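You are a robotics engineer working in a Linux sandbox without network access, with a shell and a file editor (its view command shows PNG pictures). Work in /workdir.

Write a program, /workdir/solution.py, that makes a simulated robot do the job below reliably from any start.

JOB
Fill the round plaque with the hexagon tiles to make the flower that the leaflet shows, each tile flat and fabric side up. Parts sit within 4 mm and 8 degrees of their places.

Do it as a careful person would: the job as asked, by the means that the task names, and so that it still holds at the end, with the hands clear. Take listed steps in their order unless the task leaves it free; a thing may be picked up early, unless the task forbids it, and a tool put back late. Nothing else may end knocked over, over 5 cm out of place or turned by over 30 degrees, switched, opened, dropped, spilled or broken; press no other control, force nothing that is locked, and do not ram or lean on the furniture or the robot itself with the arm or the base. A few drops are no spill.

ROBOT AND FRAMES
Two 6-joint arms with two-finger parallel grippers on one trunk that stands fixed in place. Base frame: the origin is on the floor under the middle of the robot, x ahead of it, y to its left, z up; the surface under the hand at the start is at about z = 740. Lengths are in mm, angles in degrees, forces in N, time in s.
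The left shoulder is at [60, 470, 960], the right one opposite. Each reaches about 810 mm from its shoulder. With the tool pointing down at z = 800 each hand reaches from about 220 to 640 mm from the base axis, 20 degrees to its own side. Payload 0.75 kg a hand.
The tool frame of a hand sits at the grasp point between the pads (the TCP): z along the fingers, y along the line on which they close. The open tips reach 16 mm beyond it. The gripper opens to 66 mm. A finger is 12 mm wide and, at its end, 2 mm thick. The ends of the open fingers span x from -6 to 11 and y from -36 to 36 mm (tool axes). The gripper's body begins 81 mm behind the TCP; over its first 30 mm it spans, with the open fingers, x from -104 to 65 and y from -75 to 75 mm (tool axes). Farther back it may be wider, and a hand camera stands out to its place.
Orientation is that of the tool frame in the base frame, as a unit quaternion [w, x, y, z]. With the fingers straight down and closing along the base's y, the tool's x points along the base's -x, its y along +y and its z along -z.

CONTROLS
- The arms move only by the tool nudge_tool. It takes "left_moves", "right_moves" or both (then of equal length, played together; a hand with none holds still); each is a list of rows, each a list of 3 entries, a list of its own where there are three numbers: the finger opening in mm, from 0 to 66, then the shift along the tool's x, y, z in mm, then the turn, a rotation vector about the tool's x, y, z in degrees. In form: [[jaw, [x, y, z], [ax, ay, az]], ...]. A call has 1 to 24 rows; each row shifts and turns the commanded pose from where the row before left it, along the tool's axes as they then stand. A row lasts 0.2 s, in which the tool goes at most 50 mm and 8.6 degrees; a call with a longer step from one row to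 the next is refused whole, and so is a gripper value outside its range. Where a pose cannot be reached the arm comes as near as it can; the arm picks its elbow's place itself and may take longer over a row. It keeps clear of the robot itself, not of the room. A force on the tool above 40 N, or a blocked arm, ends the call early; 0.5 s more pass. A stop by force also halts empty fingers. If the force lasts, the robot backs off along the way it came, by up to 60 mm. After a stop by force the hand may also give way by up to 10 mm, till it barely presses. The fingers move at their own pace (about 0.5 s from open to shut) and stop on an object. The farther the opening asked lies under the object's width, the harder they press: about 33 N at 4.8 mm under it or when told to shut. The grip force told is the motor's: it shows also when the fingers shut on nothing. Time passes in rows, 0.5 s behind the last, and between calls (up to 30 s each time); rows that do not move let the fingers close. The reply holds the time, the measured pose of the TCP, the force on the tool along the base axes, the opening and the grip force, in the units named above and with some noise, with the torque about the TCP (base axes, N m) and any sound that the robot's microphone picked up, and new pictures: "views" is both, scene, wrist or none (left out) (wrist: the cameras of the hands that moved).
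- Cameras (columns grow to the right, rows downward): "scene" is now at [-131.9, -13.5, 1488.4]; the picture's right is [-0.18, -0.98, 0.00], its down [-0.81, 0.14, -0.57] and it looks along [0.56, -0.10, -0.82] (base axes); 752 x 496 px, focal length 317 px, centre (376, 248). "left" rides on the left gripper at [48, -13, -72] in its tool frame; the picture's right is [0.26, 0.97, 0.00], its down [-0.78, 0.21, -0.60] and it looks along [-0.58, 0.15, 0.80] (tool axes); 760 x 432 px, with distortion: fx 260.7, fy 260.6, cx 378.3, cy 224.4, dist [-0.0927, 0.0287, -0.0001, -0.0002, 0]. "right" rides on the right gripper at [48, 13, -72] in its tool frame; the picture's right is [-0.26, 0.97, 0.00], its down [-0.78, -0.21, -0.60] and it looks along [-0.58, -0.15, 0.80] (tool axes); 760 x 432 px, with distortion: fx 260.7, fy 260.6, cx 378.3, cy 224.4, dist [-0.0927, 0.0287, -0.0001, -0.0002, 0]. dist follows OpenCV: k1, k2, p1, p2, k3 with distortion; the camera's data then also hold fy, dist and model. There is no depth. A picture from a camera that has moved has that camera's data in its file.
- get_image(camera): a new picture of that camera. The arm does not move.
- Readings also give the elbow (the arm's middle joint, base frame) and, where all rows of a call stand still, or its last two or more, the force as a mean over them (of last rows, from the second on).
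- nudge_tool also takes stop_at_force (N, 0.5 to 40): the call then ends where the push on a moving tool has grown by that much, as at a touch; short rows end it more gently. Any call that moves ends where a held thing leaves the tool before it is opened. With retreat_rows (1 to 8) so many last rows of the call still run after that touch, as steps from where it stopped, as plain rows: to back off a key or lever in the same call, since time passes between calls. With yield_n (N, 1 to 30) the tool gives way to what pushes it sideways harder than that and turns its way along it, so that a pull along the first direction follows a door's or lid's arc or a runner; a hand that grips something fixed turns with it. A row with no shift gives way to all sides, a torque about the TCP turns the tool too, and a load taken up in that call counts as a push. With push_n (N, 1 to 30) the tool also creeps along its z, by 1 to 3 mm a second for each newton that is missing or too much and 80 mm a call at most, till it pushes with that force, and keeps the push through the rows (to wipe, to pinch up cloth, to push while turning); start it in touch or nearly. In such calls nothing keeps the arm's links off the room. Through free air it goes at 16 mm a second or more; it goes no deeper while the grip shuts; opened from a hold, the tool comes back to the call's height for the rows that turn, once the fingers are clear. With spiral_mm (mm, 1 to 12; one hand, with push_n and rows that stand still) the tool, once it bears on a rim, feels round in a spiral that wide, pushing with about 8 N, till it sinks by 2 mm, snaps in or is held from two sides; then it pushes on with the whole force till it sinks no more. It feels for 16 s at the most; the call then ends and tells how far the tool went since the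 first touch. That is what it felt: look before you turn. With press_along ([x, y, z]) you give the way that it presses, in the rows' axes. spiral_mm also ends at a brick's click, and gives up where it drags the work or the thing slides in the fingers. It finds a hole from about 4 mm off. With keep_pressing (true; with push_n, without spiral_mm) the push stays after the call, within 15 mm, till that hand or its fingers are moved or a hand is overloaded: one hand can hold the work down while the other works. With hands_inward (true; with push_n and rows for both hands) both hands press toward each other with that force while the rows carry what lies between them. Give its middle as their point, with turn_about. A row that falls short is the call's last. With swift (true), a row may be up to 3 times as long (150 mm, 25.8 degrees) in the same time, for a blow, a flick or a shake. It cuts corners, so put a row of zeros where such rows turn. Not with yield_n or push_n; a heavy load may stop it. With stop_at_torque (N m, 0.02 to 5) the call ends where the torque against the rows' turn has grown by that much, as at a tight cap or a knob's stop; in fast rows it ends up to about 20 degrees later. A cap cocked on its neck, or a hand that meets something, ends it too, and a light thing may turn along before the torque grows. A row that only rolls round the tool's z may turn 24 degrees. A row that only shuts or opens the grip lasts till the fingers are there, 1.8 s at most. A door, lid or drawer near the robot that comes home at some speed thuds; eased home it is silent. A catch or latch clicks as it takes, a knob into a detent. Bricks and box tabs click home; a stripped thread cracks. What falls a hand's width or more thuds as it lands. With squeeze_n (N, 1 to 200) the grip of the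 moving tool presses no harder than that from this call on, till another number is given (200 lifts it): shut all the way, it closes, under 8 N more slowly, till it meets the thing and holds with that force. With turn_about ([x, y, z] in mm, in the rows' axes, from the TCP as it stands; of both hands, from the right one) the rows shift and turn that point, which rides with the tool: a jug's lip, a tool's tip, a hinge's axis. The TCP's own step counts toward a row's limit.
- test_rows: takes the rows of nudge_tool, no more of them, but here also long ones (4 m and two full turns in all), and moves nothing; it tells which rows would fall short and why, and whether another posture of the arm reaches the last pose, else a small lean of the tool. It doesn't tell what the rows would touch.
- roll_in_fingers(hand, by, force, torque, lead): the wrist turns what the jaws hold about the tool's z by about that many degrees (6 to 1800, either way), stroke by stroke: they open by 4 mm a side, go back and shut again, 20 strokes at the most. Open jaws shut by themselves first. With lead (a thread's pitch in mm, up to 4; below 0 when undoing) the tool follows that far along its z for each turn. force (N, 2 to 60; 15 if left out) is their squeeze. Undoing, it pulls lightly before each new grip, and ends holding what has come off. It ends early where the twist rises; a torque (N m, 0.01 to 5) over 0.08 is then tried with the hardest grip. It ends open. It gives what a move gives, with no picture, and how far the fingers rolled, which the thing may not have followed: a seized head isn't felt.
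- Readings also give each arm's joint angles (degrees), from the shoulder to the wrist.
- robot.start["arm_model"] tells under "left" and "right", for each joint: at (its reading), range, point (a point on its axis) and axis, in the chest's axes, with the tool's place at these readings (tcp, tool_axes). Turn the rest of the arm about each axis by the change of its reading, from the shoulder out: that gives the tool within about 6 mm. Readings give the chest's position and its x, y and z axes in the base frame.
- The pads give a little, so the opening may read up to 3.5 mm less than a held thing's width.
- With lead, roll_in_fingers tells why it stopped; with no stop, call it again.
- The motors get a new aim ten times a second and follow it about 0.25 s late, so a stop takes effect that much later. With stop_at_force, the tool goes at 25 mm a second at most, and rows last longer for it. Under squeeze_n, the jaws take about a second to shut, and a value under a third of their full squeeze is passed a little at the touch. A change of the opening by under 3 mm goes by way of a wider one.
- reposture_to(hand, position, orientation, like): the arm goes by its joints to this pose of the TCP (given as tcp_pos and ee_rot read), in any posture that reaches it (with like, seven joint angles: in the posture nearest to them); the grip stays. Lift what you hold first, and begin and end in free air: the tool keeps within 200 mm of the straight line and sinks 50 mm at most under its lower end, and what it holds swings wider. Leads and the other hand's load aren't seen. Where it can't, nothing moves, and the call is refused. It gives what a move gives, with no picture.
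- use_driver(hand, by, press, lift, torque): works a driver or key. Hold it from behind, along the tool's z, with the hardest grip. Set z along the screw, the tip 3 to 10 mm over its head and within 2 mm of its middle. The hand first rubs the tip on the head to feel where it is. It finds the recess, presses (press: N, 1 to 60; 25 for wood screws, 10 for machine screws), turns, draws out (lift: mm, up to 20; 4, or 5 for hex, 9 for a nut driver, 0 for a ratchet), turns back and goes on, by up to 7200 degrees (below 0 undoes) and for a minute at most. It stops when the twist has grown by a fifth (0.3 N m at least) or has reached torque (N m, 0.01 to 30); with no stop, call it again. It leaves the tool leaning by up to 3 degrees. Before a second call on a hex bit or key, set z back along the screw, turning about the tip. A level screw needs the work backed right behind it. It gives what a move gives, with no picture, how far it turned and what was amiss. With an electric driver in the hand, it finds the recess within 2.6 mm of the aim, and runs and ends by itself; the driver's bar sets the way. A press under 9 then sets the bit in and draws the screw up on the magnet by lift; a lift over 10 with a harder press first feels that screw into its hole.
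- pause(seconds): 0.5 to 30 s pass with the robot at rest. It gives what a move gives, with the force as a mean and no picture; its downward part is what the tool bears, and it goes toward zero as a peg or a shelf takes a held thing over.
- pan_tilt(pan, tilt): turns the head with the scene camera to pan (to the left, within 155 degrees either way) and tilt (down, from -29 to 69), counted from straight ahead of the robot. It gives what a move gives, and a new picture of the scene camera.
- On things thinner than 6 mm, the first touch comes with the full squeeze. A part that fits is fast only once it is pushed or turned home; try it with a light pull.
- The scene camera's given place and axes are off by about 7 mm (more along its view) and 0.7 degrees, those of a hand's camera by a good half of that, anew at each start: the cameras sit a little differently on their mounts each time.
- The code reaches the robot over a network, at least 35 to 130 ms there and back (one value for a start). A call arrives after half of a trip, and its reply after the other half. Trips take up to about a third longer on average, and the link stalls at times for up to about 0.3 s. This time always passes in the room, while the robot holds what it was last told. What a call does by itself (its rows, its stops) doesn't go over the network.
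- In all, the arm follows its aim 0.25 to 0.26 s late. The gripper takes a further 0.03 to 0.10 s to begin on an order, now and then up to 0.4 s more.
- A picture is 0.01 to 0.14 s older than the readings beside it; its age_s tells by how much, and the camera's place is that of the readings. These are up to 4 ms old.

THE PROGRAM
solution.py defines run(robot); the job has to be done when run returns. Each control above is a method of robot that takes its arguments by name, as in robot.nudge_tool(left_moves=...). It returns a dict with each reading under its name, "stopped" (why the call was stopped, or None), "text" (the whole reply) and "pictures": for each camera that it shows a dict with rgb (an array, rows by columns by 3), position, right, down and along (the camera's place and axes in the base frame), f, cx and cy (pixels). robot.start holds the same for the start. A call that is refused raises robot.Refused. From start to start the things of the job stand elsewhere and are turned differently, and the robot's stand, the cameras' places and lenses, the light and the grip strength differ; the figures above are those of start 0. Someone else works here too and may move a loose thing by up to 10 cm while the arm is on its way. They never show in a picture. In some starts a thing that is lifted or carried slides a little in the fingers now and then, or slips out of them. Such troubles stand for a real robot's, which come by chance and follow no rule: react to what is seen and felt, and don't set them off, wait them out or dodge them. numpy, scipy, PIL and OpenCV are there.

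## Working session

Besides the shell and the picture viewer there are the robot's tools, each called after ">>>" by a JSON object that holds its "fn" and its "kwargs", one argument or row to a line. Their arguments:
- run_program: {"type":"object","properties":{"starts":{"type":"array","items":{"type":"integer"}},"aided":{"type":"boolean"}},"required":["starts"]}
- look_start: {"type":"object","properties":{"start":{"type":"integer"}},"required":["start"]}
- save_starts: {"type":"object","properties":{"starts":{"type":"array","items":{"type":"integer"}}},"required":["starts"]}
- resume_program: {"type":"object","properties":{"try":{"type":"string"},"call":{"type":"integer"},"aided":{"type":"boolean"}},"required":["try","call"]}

Start 0 reads:
time_s: 0.0
left_tcp_pos: [367.3, 198.4, 1042.8]
left_ee_rot: [-0.006, 0.001, 1.0, 0.005]
left_wrist_force: [0.4, -0.1, 0.3]
left_moment: [0.01, 0.01, -0.01]
left_gripper_width: 66.1
left_gripper_force: 0.0
left_joint angles: [41.4, 10.5, 0.0, 79.8, 0.1, 90.6, 41.3]
left_elbow: [145.4, 397.2, 1243.5]
right_tcp_pos: [325.2, -717.6, 1055.6]
right_ee_rot: [-0.01, 0.002, 1.0, 0.01]
right_wrist_force: [0.1, 0.7, 0.4]
right_moment: [-0.03, 0.0, -0.02]
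right_gripper_width: 66.0
right_gripper_force: 0.1
right_joint angles: [-43.1, 1.7, 0.0, 88.8, 0.1, 91.1, -42.9]
right_elbow: [111.2, -517.2, 1258.9]
chest position: [0.1, 0.1, 960.3]
chest axes: [[1.0, 0.0, 0.0], [0.0, 1.0, 0.0], [0.0, 0.0, 1.0]]
head pan, tilt: [-10.1, 55.4]
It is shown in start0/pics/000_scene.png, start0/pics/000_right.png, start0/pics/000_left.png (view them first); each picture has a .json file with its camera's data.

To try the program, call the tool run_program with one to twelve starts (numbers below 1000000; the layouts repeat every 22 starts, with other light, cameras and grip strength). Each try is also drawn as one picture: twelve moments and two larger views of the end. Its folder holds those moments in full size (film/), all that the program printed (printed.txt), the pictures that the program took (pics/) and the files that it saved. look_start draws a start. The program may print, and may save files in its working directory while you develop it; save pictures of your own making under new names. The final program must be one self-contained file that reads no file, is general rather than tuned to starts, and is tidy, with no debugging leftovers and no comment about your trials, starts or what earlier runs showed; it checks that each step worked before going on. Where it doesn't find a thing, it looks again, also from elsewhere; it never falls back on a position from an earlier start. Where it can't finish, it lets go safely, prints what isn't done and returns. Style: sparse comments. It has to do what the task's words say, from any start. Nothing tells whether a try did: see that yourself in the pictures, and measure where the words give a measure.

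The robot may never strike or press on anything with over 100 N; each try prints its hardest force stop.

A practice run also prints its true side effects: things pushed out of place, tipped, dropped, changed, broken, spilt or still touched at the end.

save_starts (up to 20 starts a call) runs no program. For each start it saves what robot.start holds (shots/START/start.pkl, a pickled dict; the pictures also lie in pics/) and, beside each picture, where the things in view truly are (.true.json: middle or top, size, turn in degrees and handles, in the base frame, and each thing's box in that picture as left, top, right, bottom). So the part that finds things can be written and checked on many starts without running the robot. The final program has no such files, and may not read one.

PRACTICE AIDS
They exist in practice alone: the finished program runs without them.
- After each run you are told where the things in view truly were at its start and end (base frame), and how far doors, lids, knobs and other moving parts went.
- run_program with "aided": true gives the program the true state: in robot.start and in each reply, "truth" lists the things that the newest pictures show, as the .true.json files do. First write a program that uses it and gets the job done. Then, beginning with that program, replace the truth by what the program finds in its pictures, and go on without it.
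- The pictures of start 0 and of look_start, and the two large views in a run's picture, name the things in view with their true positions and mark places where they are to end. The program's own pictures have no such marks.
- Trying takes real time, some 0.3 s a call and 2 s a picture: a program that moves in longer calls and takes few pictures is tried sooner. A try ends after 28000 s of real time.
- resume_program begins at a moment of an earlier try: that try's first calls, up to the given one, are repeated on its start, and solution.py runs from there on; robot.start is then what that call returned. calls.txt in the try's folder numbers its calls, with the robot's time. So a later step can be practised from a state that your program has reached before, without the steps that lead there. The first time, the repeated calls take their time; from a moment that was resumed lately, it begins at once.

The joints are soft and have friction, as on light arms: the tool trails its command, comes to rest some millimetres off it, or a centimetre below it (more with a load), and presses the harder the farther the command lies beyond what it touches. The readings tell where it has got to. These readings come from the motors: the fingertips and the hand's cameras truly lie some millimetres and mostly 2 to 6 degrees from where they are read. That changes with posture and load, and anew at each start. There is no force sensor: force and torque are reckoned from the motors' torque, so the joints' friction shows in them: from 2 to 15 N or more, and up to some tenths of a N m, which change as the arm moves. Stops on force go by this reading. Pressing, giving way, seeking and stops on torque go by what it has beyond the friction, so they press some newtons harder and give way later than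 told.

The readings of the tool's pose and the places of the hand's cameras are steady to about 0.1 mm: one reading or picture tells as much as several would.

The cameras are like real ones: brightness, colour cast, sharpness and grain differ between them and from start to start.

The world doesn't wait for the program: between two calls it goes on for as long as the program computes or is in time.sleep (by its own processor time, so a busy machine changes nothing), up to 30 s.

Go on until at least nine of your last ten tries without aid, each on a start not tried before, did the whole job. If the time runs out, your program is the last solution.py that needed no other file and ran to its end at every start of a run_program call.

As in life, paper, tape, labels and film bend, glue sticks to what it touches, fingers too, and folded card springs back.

```bash
cd /workdir; ls -laR . | head -50; cat start0/pics/*.json; nproc; free -g
```

```text
.:
total 16
drwxr-xr-x  4 agent agent 4096 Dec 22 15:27 .
drwxr-xr-x 22 root  root  4096 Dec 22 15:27 ..
drwxr-xr-x  2 agent agent 4096 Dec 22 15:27 pics
drwxr-xr-x  3 agent agent 4096 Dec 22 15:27 start0

./pics:
total 8
drwxr-xr-x 2 agent agent 4096 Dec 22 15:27 .
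drwxr-xr-x 4 agent agent 4096 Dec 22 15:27 ..

./start0:
total 12
drwxr-xr-x 3 agent agent 4096 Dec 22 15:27 .
drwxr-xr-x 4 agent agent 4096 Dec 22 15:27 ..
drwxr-xr-x 2 agent agent 4096 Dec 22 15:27 pics

./start0/pics:
total 1396
drwxr-xr-x 2 agent agent   4096 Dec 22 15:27 .
drwxr-xr-x 3 agent agent   4096 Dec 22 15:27 ..
-rw-r--r-- 1 agent agent    276 Jan  1  1970 000_left.json
-rw-r--r-- 1 agent agent 436308 Jan  1  1970 000_left.png
-rw-r--r-- 1 agent agent    273 Jan  1  1970 000_right.json
-rw-r--r-- 1 agent agent 397505 Jan  1  1970 000_right.png
-rw-r--r-- 1 agent agent    198 Jan  1  1970 000_scene.json
-rw-r--r-- 1 agent agent 569258 Jan  1  1970 000_scene.png
{"position": [319.2, 184.4, 1116.1], "right": [-0.2536, 0.9673, 0.0131], "down": [0.7835, 0.1974, 0.5893], "along": [0.5675, 0.1597, -0.8078], "f": 260.7, "cx": 378.3, "cy": 224.4, "fy": 260.6, "dist": [-0.0927, 0.0287, -0.0001, -0.0002, 0], "model": "radial", "age_s": 0.047}{"position": [278.7, -705.8, 1129.4], "right": [0.2593, 0.9657, 0.015], "down": [0.786, -0.22, 0.5778], "along": [0.5612, -0.138, -0.8161], "f": 260.7, "cx": 378.3, "cy": 224.4, "fy": 260.6, "dist": [-0.0927, 0.0287, -0.0001, -0.0002, 0], "model": "radial", "age_s": 0.034}{"position": [-131.9, -13.5, 1488.4], "right": [-0.1761, -0.9844, 0.0], "down": [-0.8099, 0.1449, -0.5685], "along": [0.5596, -0.1001, -0.8227], "f": 317.2, "cx": 376.0, "cy": 248.0, "age_s": 0.044}2
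               total        used        free      shared  buff/cache   available
Mem:               3           0           3           0           0           3
Swap:              0           0           0
```

View /workdir/start0/pics/000_scene.png

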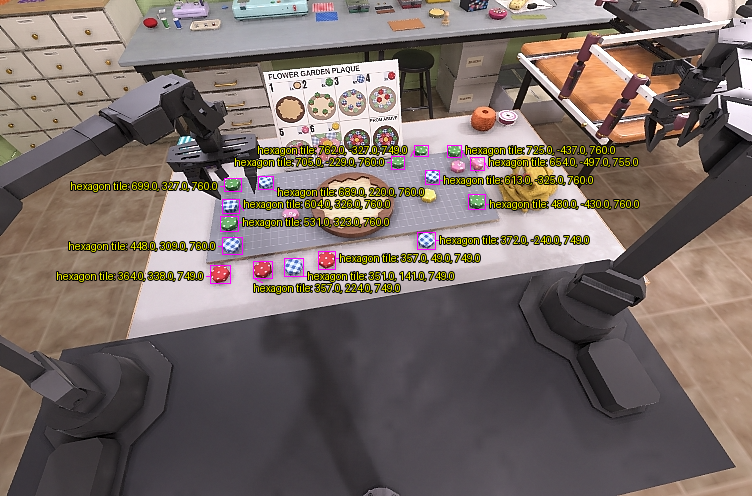

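View /workdir/start0/pics/000_left.png

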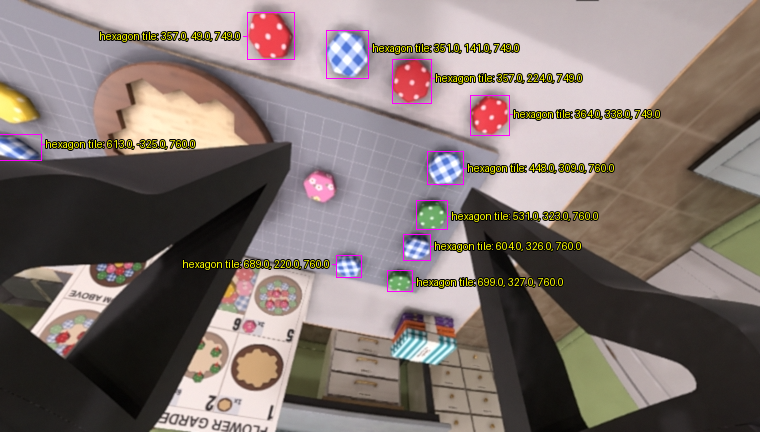

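View /workdir/start0/pics/000_right.png

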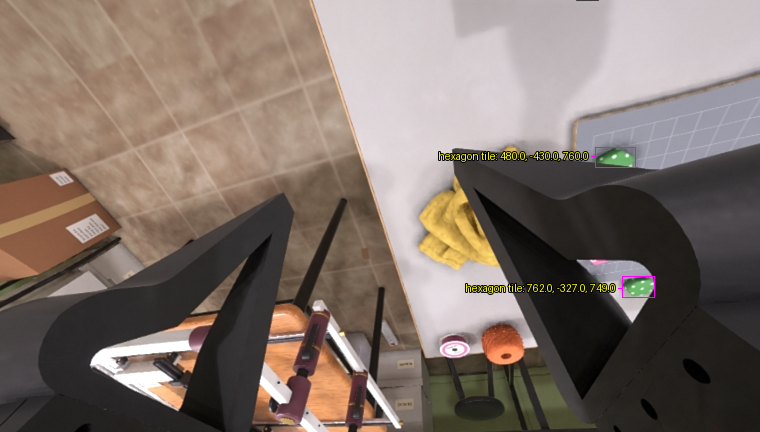

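>>> {"fn": "save_starts", "kwargs": {
  "starts": [0,1,2,3,4,5,6,7,8,9,10,11,12,13,14,15,16,17,18,19]
}}

```text
shots/0: start.pkl, pics/000_scene.true.json, pics/000_right.true.json, pics/000_left.true.json
shots/1: start.pkl, pics/000_scene.true.json, pics/000_right.true.json, pics/000_left.true.json
shots/2: start.pkl, pics/000_scene.true.json, pics/000_right.true.json, pics/000_left.true.json
shots/3: start.pkl, pics/000_scene.true.json, pics/000_right.true.json, pics/000_left.true.json
shots/4: start.pkl, pics/000_scene.true.json, pics/000_right.true.json, pics/000_left.true.json
shots/5: start.pkl, pics/000_scene.true.json, pics/000_right.true.json, pics/000_left.true.json
shots/6: start.pkl, pics/000_scene.true.json, pics/000_right.true.json, pics/000_left.true.json
shots/7: start.pkl, pics/000_scene.true.json, pics/000_right.true.json, pics/000_left.true.json
shots/8: start.pkl, pics/000_scene.true.json, pics/000_right.true.json, pics/000_left.true.json
shots/9: start.pkl, pics/000_scene.true.json, pics/000_right.true.json, pics/000_left.true.json
shots/10: start.pkl, pics/000_scene.true.json, pics/000_right.true.json, pics/000_left.true.json
shots/11: start.pkl, pics/000_scene.true.json, pics/000_right.true.json, pics/000_left.true.json
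shots/12: start.pkl, pics/000_scene.true.json, pics/000_right.true.json, pics/000_left.true.json
shots/13: start.pkl, pics/000_scene.true.json, pics/000_right.true.json, pics/000_left.true.json
shots/14: start.pkl, pics/000_scene.true.json, pics/000_right.true.json, pics/000_left.true.json
shots/15: start.pkl, pics/000_scene.true.json, pics/000_right.true.json, pics/000_left.true.json
shots/16: start.pkl, pics/000_scene.true.json, pics/000_right.true.json, pics/000_left.true.json
shots/17: start.pkl, pics/000_scene.true.json, pics/000_right.true.json, pics/000_left.true.json
shots/18: start.pkl, pics/000_scene.true.json, pics/000_right.true.json, pics/000_left.true.json
shots/19: start.pkl, pics/000_scene.true.json, pics/000_right.true.json, pics/000_left.true.json
```

>>> {"fn": "look_start", "kwargs": {
  "start": 1
}}

```text
time_s: 0.0
left_tcp_pos: [375.1, 305.0, 1019.2]
left_ee_rot: [-0.007, 0.001, 1.0, 0.004]
left_wrist_force: [0.3, 0.3, 0.3]
left_moment: [-0.01, -0.01, 0.02]
left_gripper_width: 66.0
left_gripper_force: 0.0
left_joint angles: [27.7, 0.4, 0.0, 97.4, 0.0, 83.1, 27.5]
left_elbow: [115.1, 442.0, 1258.2]
right_tcp_pos: [339.5, -94.3, 1019.0]
right_ee_rot: [-0.005, -0.002, 1.0, -0.007]
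right_wrist_force: [-0.3, 0.1, 0.1]
right_moment: [0.01, 0.05, 0.0]
right_gripper_width: 65.7
right_gripper_force: 0.1
right_joint angles: [53.4, 22.9, 0.0, 66.1, 0.0, 92.0, 53.1]
right_elbow: [162.7, -333.3, 1214.5]
chest position: [0.1, -0.1, 960.0]
chest axes: [[1.0, 0.0, 0.0], [0.0, 1.0, 0.0], [0.0, 0.0, 1.0]]
head pan, tilt: [9.8, 50.3]
pictures: runs/002_start1/pics/000_scene.png, runs/002_start1/pics/000_right.png, runs/002_start1/pics/000_left.png
```

```bash
cd /workdir; ls -R shots/0 runs; python3 -c "
import json,pickle
print(json.dumps(json.load(open('shots/0/pics/000_scene.true.json')),indent=None).replace('}, {','},\n{'))
d=pickle.load(open('shots/0/start.pkl','rb'))
for k,v in d.items():
    if k!='pictures': print(k,v)
    else:
        for c,p in v.items(): print(c,{a:(b if a!='rgb' else b.shape) for a,b in p.items()})
"; python3 -c "import cv2,scipy,numpy,sys;print(cv2.__version__,scipy.__version__,numpy.__version__,sys.version)"; pip list 2>/dev/null
```

```text
runs:
002_start1

runs/002_start1:
pics

runs/002_start1/pics:
000_left.json
000_left.png
000_right.json
000_right.png
000_scene.json
000_scene.png

shots/0:
pics
start.pkl

shots/0/pics:
000_left.json
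000_left.png
000_left.true.json
000_right.json
000_right.png
000_right.true.json
000_scene.json
000_scene.png
000_scene.true.json
{"time_s": 0.0, "things": [{"name": "hexagon tile", "centre": [531.0, 323.0, 760.0], "size": [44.0, 51.0, 18.0], "yaw": -34.0, "tilt": 0, "foot_top_z": [751.0, 769.0], "box": [220, 216, 238, 231]},
{"name": "hexagon tile", "centre": [725.0, -437.0, 760.0], "size": [44.0, 51.0, 18.0], "yaw": -144.0, "tilt": 0, "foot_top_z": [751.0, 769.0], "box": [447, 145, 461, 157]},
{"name": "hexagon tile", "centre": [699.0, 327.0, 760.0], "size": [44.0, 51.0, 18.0], "yaw": -169.0, "tilt": 0, "foot_top_z": [751.0, 769.0], "box": [224, 178, 241, 191]},
{"name": "hexagon tile", "centre": [762.0, -327.0, 749.0], "size": [44.0, 51.0, 18.0], "yaw": -54.0, "tilt": 0, "foot_top_z": [740.0, 758.0], "box": [414, 145, 428, 156]},
{"name": "hexagon tile", "centre": [705.0, -229.0, 760.0], "size": [44.0, 51.0, 18.0], "yaw": 77.0, "tilt": 0, "foot_top_z": [751.0, 769.0], "box": [391, 156, 404, 169]},
{"name": "hexagon tile", "centre": [480.0, -430.0, 760.0], "size": [44.0, 51.0, 18.0], "yaw": 83.0, "tilt": 0, "foot_top_z": [751.0, 769.0], "box": [468, 194, 485, 209]},
{"name": "hexagon tile", "centre": [689.0, 220.0, 760.0], "size": [44.0, 51.0, 18.0], "yaw": 25.0, "tilt": 0, "foot_top_z": [751.0, 769.0], "box": [258, 176, 273, 189]},
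{"name": "hexagon tile", "centre": [448.0, 309.0, 760.0], "size": [44.0, 51.0, 18.0], "yaw": -41.0, "tilt": 0, "foot_top_z": [751.0, 769.0], "box": [222, 237, 242, 254]},
{"name": "hexagon tile", "centre": [604.0, 326.0, 760.0], "size": [44.0, 51.0, 18.0], "yaw": 178.0, "tilt": 0, "foot_top_z": [751.0, 769.0], "box": [222, 199, 239, 213]},
{"name": "hexagon tile", "centre": [372.0, -240.0, 749.0], "size": [44.0, 51.0, 18.0], "yaw": -149.0, "tilt": 0, "foot_top_z": [740.0, 758.0], "box": [417, 232, 435, 249]},
{"name": "hexagon tile", "centre": [613.0, -325.0, 760.0], "size": [44.0, 51.0, 18.0], "yaw": -50.0, "tilt": 0, "foot_top_z": [751.0, 769.0], "box": [425, 170, 439, 184]},
{"name": "hexagon tile", "centre": [351.0, 141.0, 749.0], "size": [44.0, 51.0, 18.0], "yaw": 62.0, "tilt": 0, "foot_top_z": [740.0, 758.0], "box": [284, 258, 303, 276]},
{"name": "hexagon tile", "centre": [357.0, 49.0, 749.0], "size": [44.0, 51.0, 18.0], "yaw": 137.0, "tilt": 0, "foot_top_z": [740.0, 758.0], "box": [318, 251, 335, 269]},
{"name": "hexagon tile", "centre": [364.0, 338.0, 749.0], "size": [44.0, 51.0, 18.0], "yaw": 65.0, "tilt": 0, "foot_top_z": [740.0, 758.0], "box": [210, 265, 230, 283]},
{"name": "hexagon tile", "centre": [357.0, 224.0, 749.0], "size": [44.0, 51.0, 18.0], "yaw": -142.0, "tilt": 0, "foot_top_z": [740.0, 758.0], "box": [253, 261, 272, 278]},
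{"name": "hexagon tile", "centre": [654.0, -497.0, 755.0], "size": [44.0, 51.0, 18.0], "yaw": 2.0, "tilt": 17, "foot_top_z": [739.0, 771.0], "box": [470, 157, 484, 170]}]}
stopped None
text time_s: 0.0
left_tcp_pos: [367.3, 198.4, 1042.8]
left_ee_rot: [-0.006, 0.001, 1.0, 0.005]
left_wrist_force: [0.4, -0.1, 0.3]
left_moment: [0.01, 0.01, -0.01]
left_gripper_width: 66.1
left_gripper_force: 0.0
left_joint angles: [41.4, 10.5, 0.0, 79.8, 0.1, 90.6, 41.3]
left_elbow: [145.4, 397.2, 1243.5]
right_tcp_pos: [325.2, -717.6, 1055.6]
right_ee_rot: [-0.01, 0.002, 1.0, 0.01]
right_wrist_force: [0.1, 0.7, 0.4]
right_moment: [-0.03, 0.0, -0.02]
right_gripper_width: 66.0
right_gripper_force: 0.1
right_joint angles: [-43.1, 1.7, 0.0, 88.8, 0.1, 91.1, -42.9]
right_elbow: [111.2, -517.2, 1258.9]
chest position: [0.1, 0.1, 960.3]
chest axes: [[1.0, 0.0, 0.0], [0.0, 1.0, 0.0], [0.0, 0.0, 1.0]]
head pan, tilt: [-10.1, 55.4]
time_s 0.0
left_tcp_pos [367.3, 198.4, 1042.8]
left_ee_rot [-0.006, 0.001, 1.0, 0.005]
left_wrist_force [0.4, -0.1, 0.3]
left_moment [0.01, 0.01, -0.01]
left_gripper_width 66.1
left_gripper_force 0.0
left_joint angles [41.4, 10.5, 0.0, 79.8, 0.1, 90.6, 41.3]
left_elbow [145.4, 397.2, 1243.5]
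right_tcp_pos [325.2, -717.6, 1055.6]
right_ee_rot [-0.01, 0.002, 1.0, 0.01]
right_wrist_force [0.1, 0.7, 0.4]
right_moment [-0.03, 0.0, -0.02]
right_gripper_width 66.0
right_gripper_force 0.1
right_joint angles [-43.1, 1.7, 0.0, 88.8, 0.1, 91.1, -42.9]
right_elbow [111.2, -517.2, 1258.9]
chest position [0.1, 0.1, 960.3]
chest axes [[1.0, 0.0, 0.0], [0.0, 1.0, 0.0], [0.0, 0.0, 1.0]]
head pan, tilt [-10.1, 55.4]
scene {'position': array([-131.9,  -13.5, 1488.4]), 'right': array([-0.1761, -0.9844,  0.    ]), 'down': array([-0.8099,  0.1449, -0.5685]), 'along': array([ 0.5596, -0.1001, -0.8227]), 'f': 317.2, 'cx': 376.0, 'cy': 248.0, 'age_s': 0.044, 'rgb': (496, 752, 3)}
right {'position': array([ 278.7, -705.8, 1129.4]), 'right': array([0.2593, 0.9657, 0.015 ]), 'down': array([ 0.786 , -0.22  ,  0.5778]), 'along': array([ 0.5612, -0.138 , -0.8161]), 'f': 260.7, 'cx': 378.3, 'cy': 224.4, 'fy': 260.6, 'dist': array([-0.0927,  0.0287, -0.0001, -0.0002,  0.    ]), 'model': 'radial', 'age_s': 0.034, 'rgb': (432, 760, 3)}
left {'position': array([ 319.2,  184.4, 1116.1]), 'right': array([-0.2536,  0.9673,  0.0131]), 'down': array([0.7835, 0.1974, 0.5893]), 'along': array([ 0.5675,  0.1597, -0.8078]), 'f': 260.7, 'cx': 378.3, 'cy': 224.4, 'fy': 260.6, 'dist': array([-0.0927,  0.0287, -0.0001, -0.0002,  0.    ]), 'model': 'radial', 'age_s': 0.047, 'rgb': (432, 760, 3)}
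arm_model {'left': {'at': [41.44, 10.53, 0.0, 79.77, 0.08, 90.63, 41.25], 'range': [[-175.0, 175.0], [-104.0, 70.0], [0.0, 0.0], [2.0, 178.0], [-175.0, 175.0], [-105.0, 126.0], [-175.0, 175.0]], 'point': [[60.0, 470.0, -48.1], [60.0, 470.0, 0.0], [60.0, 470.0, 0.0], [145.0, 395.0, 284.1], [294.9, 262.6, 283.0], [369.8, 196.4, 282.5], [368.5, 197.4, 177.8]], 'axis': [[0.0, 0.0, -1.0], [0.6619, 0.7496, 0.0], [0.0, 0.0, 0.0], [0.6619, 0.7496, 0.0], [-0.7496, 0.6619, 0.0052], [0.6619, 0.7496, -0.0015], [0.0131, -0.0096, 0.9999]], 'slides': [False, False, False, False, False, False, False], 'tcp': [367.3, 198.3, 82.8], 'tool_axes': [[-0.9999, 0.0025, 0.0124], [0.0026, 1.0, 0.0096], [-0.0123, 0.0096, -0.9999]]}, 'right': {'at': [-43.05, 1.71, 0.0, 88.83, 0.06, 91.08, -42.91], 'range': [[-175.0, 175.0], [-104.0, 70.0], [0.0, 0.0], [2.0, 178.0], [-175.0, 175.0], [-105.0, 126.0], [-175.0, 175.0]], 'point': [[60.0, -470.0, -48.0], [60.0, -470.0, 0.0], [60.0, -470.0, 0.0], [110.1, -516.8, 298.1], [256.2, -653.3, 296.2], [329.3, -721.6, 295.3], [327.2, -719.5, 190.6]], 'axis': [[0.0, 0.0, 1.0], [0.6827, 0.7307, 0.0], [0.0, 0.0, 0.0], [0.6827, 0.7307, 0.0], [0.7307, -0.6827, -0.0094], [0.6827, 0.7307, 0.001], [-0.02, 0.02, -0.9996]], 'slides': [False, False, False, False, False, False, False], 'tcp': [325.3, -717.6, 95.6], 'tool_axes': [[-0.9998, 0.0032, 0.0192], [0.0035, 0.9998, 0.0199], [-0.0192, 0.02, -0.9996]]}}
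4.12.0 1.16.1 2.3.5 3.13.15 (main, Aug  5 2026, 12:25:43) [GCC 15.3.0]
```

View /workdir/runs/002_start1/pics/000_scene.png

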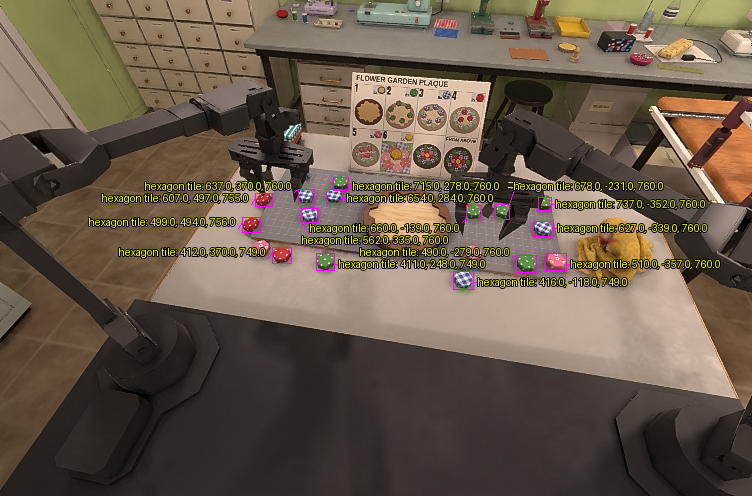

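```bash
cd /workdir; mkdir -p tmp; cat > tools.py <<'E'
import pickle,cv2,numpy as np,json
def load(s): return pickle.load(open(f'/workdir/shots/{s}/start.pkl','rb'))
def save(n,rgb): cv2.imwrite(f'/workdir/tmp/{n}.png',np.ascontiguousarray(rgb[...,::-1]))
def grid(ims,c):
    while len(ims)%c: ims.append(np.zeros_like(ims[0]))
    return np.vstack([np.hstack(ims[i:i+c]) for i in range(0,len(ims),c)])
E
python3 -c "
from tools import *
ims=[cv2.resize(load(s)['pictures']['scene']['rgb'][30:330,120:660],None,fx=1.75,fy=1.75,interpolation=cv2.INTER_CUBIC) for s in range(20)]
for k in range(5): save(f'g{k}',grid(ims[4*k:4*k+4],2))
save('l',cv2.resize(load(1)['pictures']['scene']['rgb'][65:185,340:500],None,fx=8,fy=8,interpolation=cv2.INTER_CUBIC))
for s in range(20):
    th={}
    for c in ['scene','left','right']:
        for t in json.load(open(f'shots/{s}/pics/000_{c}.true.json'))['things']:
            th[tuple(t['centre'])]=t
    print(s,len(th),set((t['name'],tuple(t['size'])) for t in th.values()),sorted(set(t['foot_top_z'][0] for t in th.values())),[(t['centre'],t['tilt']) for t in th.values() if t['tilt']>0])
"
```

```text
0 16 {('hexagon tile', (44.0, 51.0, 18.0))} [739.0, 740.0, 751.0] [([654.0, -497.0, 755.0], 17)]
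1 16 {('hexagon tile', (44.0, 51.0, 18.0))} [736.0, 740.0, 751.0] [([499.0, 494.0, 756.0], 20), ([607.0, 497.0, 755.0], 18)]
2 16 {('hexagon tile', (44.0, 51.0, 18.0))} [735.0, 740.0, 751.0] [([745.0, -237.0, 757.0], 25)]
3 16 {('hexagon tile', (44.0, 51.0, 18.0))} [735.0, 736.0, 737.0, 739.0, 740.0, 751.0] [([741.0, -380.0, 759.0], 28), ([758.0, 302.0, 755.0], 15), ([677.0, 384.0, 759.0], 30), ([410.0, 390.0, 757.0], 25), ([551.0, 393.0, 756.0], 20)]
4 16 {('hexagon tile', (44.0, 51.0, 18.0))} [737.0, 739.0, 740.0, 751.0] [([655.0, -497.0, 755.0], 17), ([472.0, 398.0, 755.0], 17), ([386.0, 364.0, 755.0], 17)]
5 16 {('hexagon tile', (44.0, 51.0, 18.0))} [736.0, 740.0, 751.0] [([746.0, -345.0, 757.0], 23)]
6 16 {('hexagon tile', (44.0, 51.0, 18.0))} [738.0, 740.0, 751.0] [([472.0, 453.0, 754.0], 15), ([392.0, -262.0, 756.0], 18)]
7 16 {('hexagon tile', (44.0, 51.0, 18.0))} [737.0, 738.0, 740.0, 751.0] [([595.0, 446.0, 755.0], 18), ([387.0, -287.0, 755.0], 16), ([392.0, 197.0, 756.0], 17), ([520.0, 434.0, 759.0], 28)]
8 16 {('hexagon tile', (44.0, 51.0, 18.0))} [736.0, 737.0, 739.0, 740.0, 751.0] [([525.0, 392.0, 756.0], 20), ([386.0, -221.0, 755.0], 17), ([396.0, 315.0, 756.0], 20), ([393.0, 140.0, 756.0], 18)]
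9 16 {('hexagon tile', (44.0, 51.0, 18.0))} [737.0, 739.0, 740.0, 751.0] [([752.0, -426.0, 756.0], 18), ([468.0, 349.0, 755.0], 17), ([392.0, 93.0, 755.0], 18), ([390.0, 266.0, 755.0], 17)]
10 16 {('hexagon tile', (44.0, 51.0, 18.0))} [737.0, 740.0, 751.0] [([596.0, 448.0, 755.0], 17)]
11 16 {('hexagon tile', (44.0, 51.0, 18.0))} [740.0, 751.0] []
12 16 {('hexagon tile', (44.0, 51.0, 18.0))} [740.0, 751.0] []
13 16 {('hexagon tile', (44.0, 51.0, 18.0))} [735.0, 737.0, 738.0, 740.0, 751.0] [([742.0, 286.0, 759.0], 29), ([667.0, 396.0, 755.0], 17), ([661.0, -499.0, 755.0], 16)]
14 16 {('hexagon tile', (44.0, 51.0, 18.0))} [734.0, 736.0, 737.0, 740.0, 751.0] [([757.0, -331.0, 755.0], 16), ([545.0, 388.0, 757.0], 23), ([446.0, 386.0, 758.0], 30)]
15 16 {('hexagon tile', (44.0, 51.0, 18.0))} [736.0, 737.0, 740.0, 751.0] [([386.0, -258.0, 754.0], 16), ([534.0, 448.0, 755.0], 17)]
16 16 {('hexagon tile', (44.0, 51.0, 18.0))} [737.0, 739.0, 740.0, 751.0] [([591.0, 347.0, 755.0], 17), ([386.0, -388.0, 755.0], 15)]
17 16 {('hexagon tile', (44.0, 51.0, 18.0))} [736.0, 737.0, 740.0, 751.0] [([758.0, -271.0, 755.0], 17), ([520.0, 448.0, 755.0], 17)]
18 16 {('hexagon tile', (44.0, 51.0, 18.0))} [737.0, 740.0, 751.0] [([605.0, 500.0, 755.0], 16)]
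19 16 {('hexagon tile', (44.0, 51.0, 18.0))} [736.0, 738.0, 739.0, 740.0, 751.0] [([746.0, -318.0, 757.0], 23), ([751.0, -414.0, 756.0], 20), ([466.0, 387.0, 758.0], 24), ([396.0, 374.0, 757.0], 20)]
```

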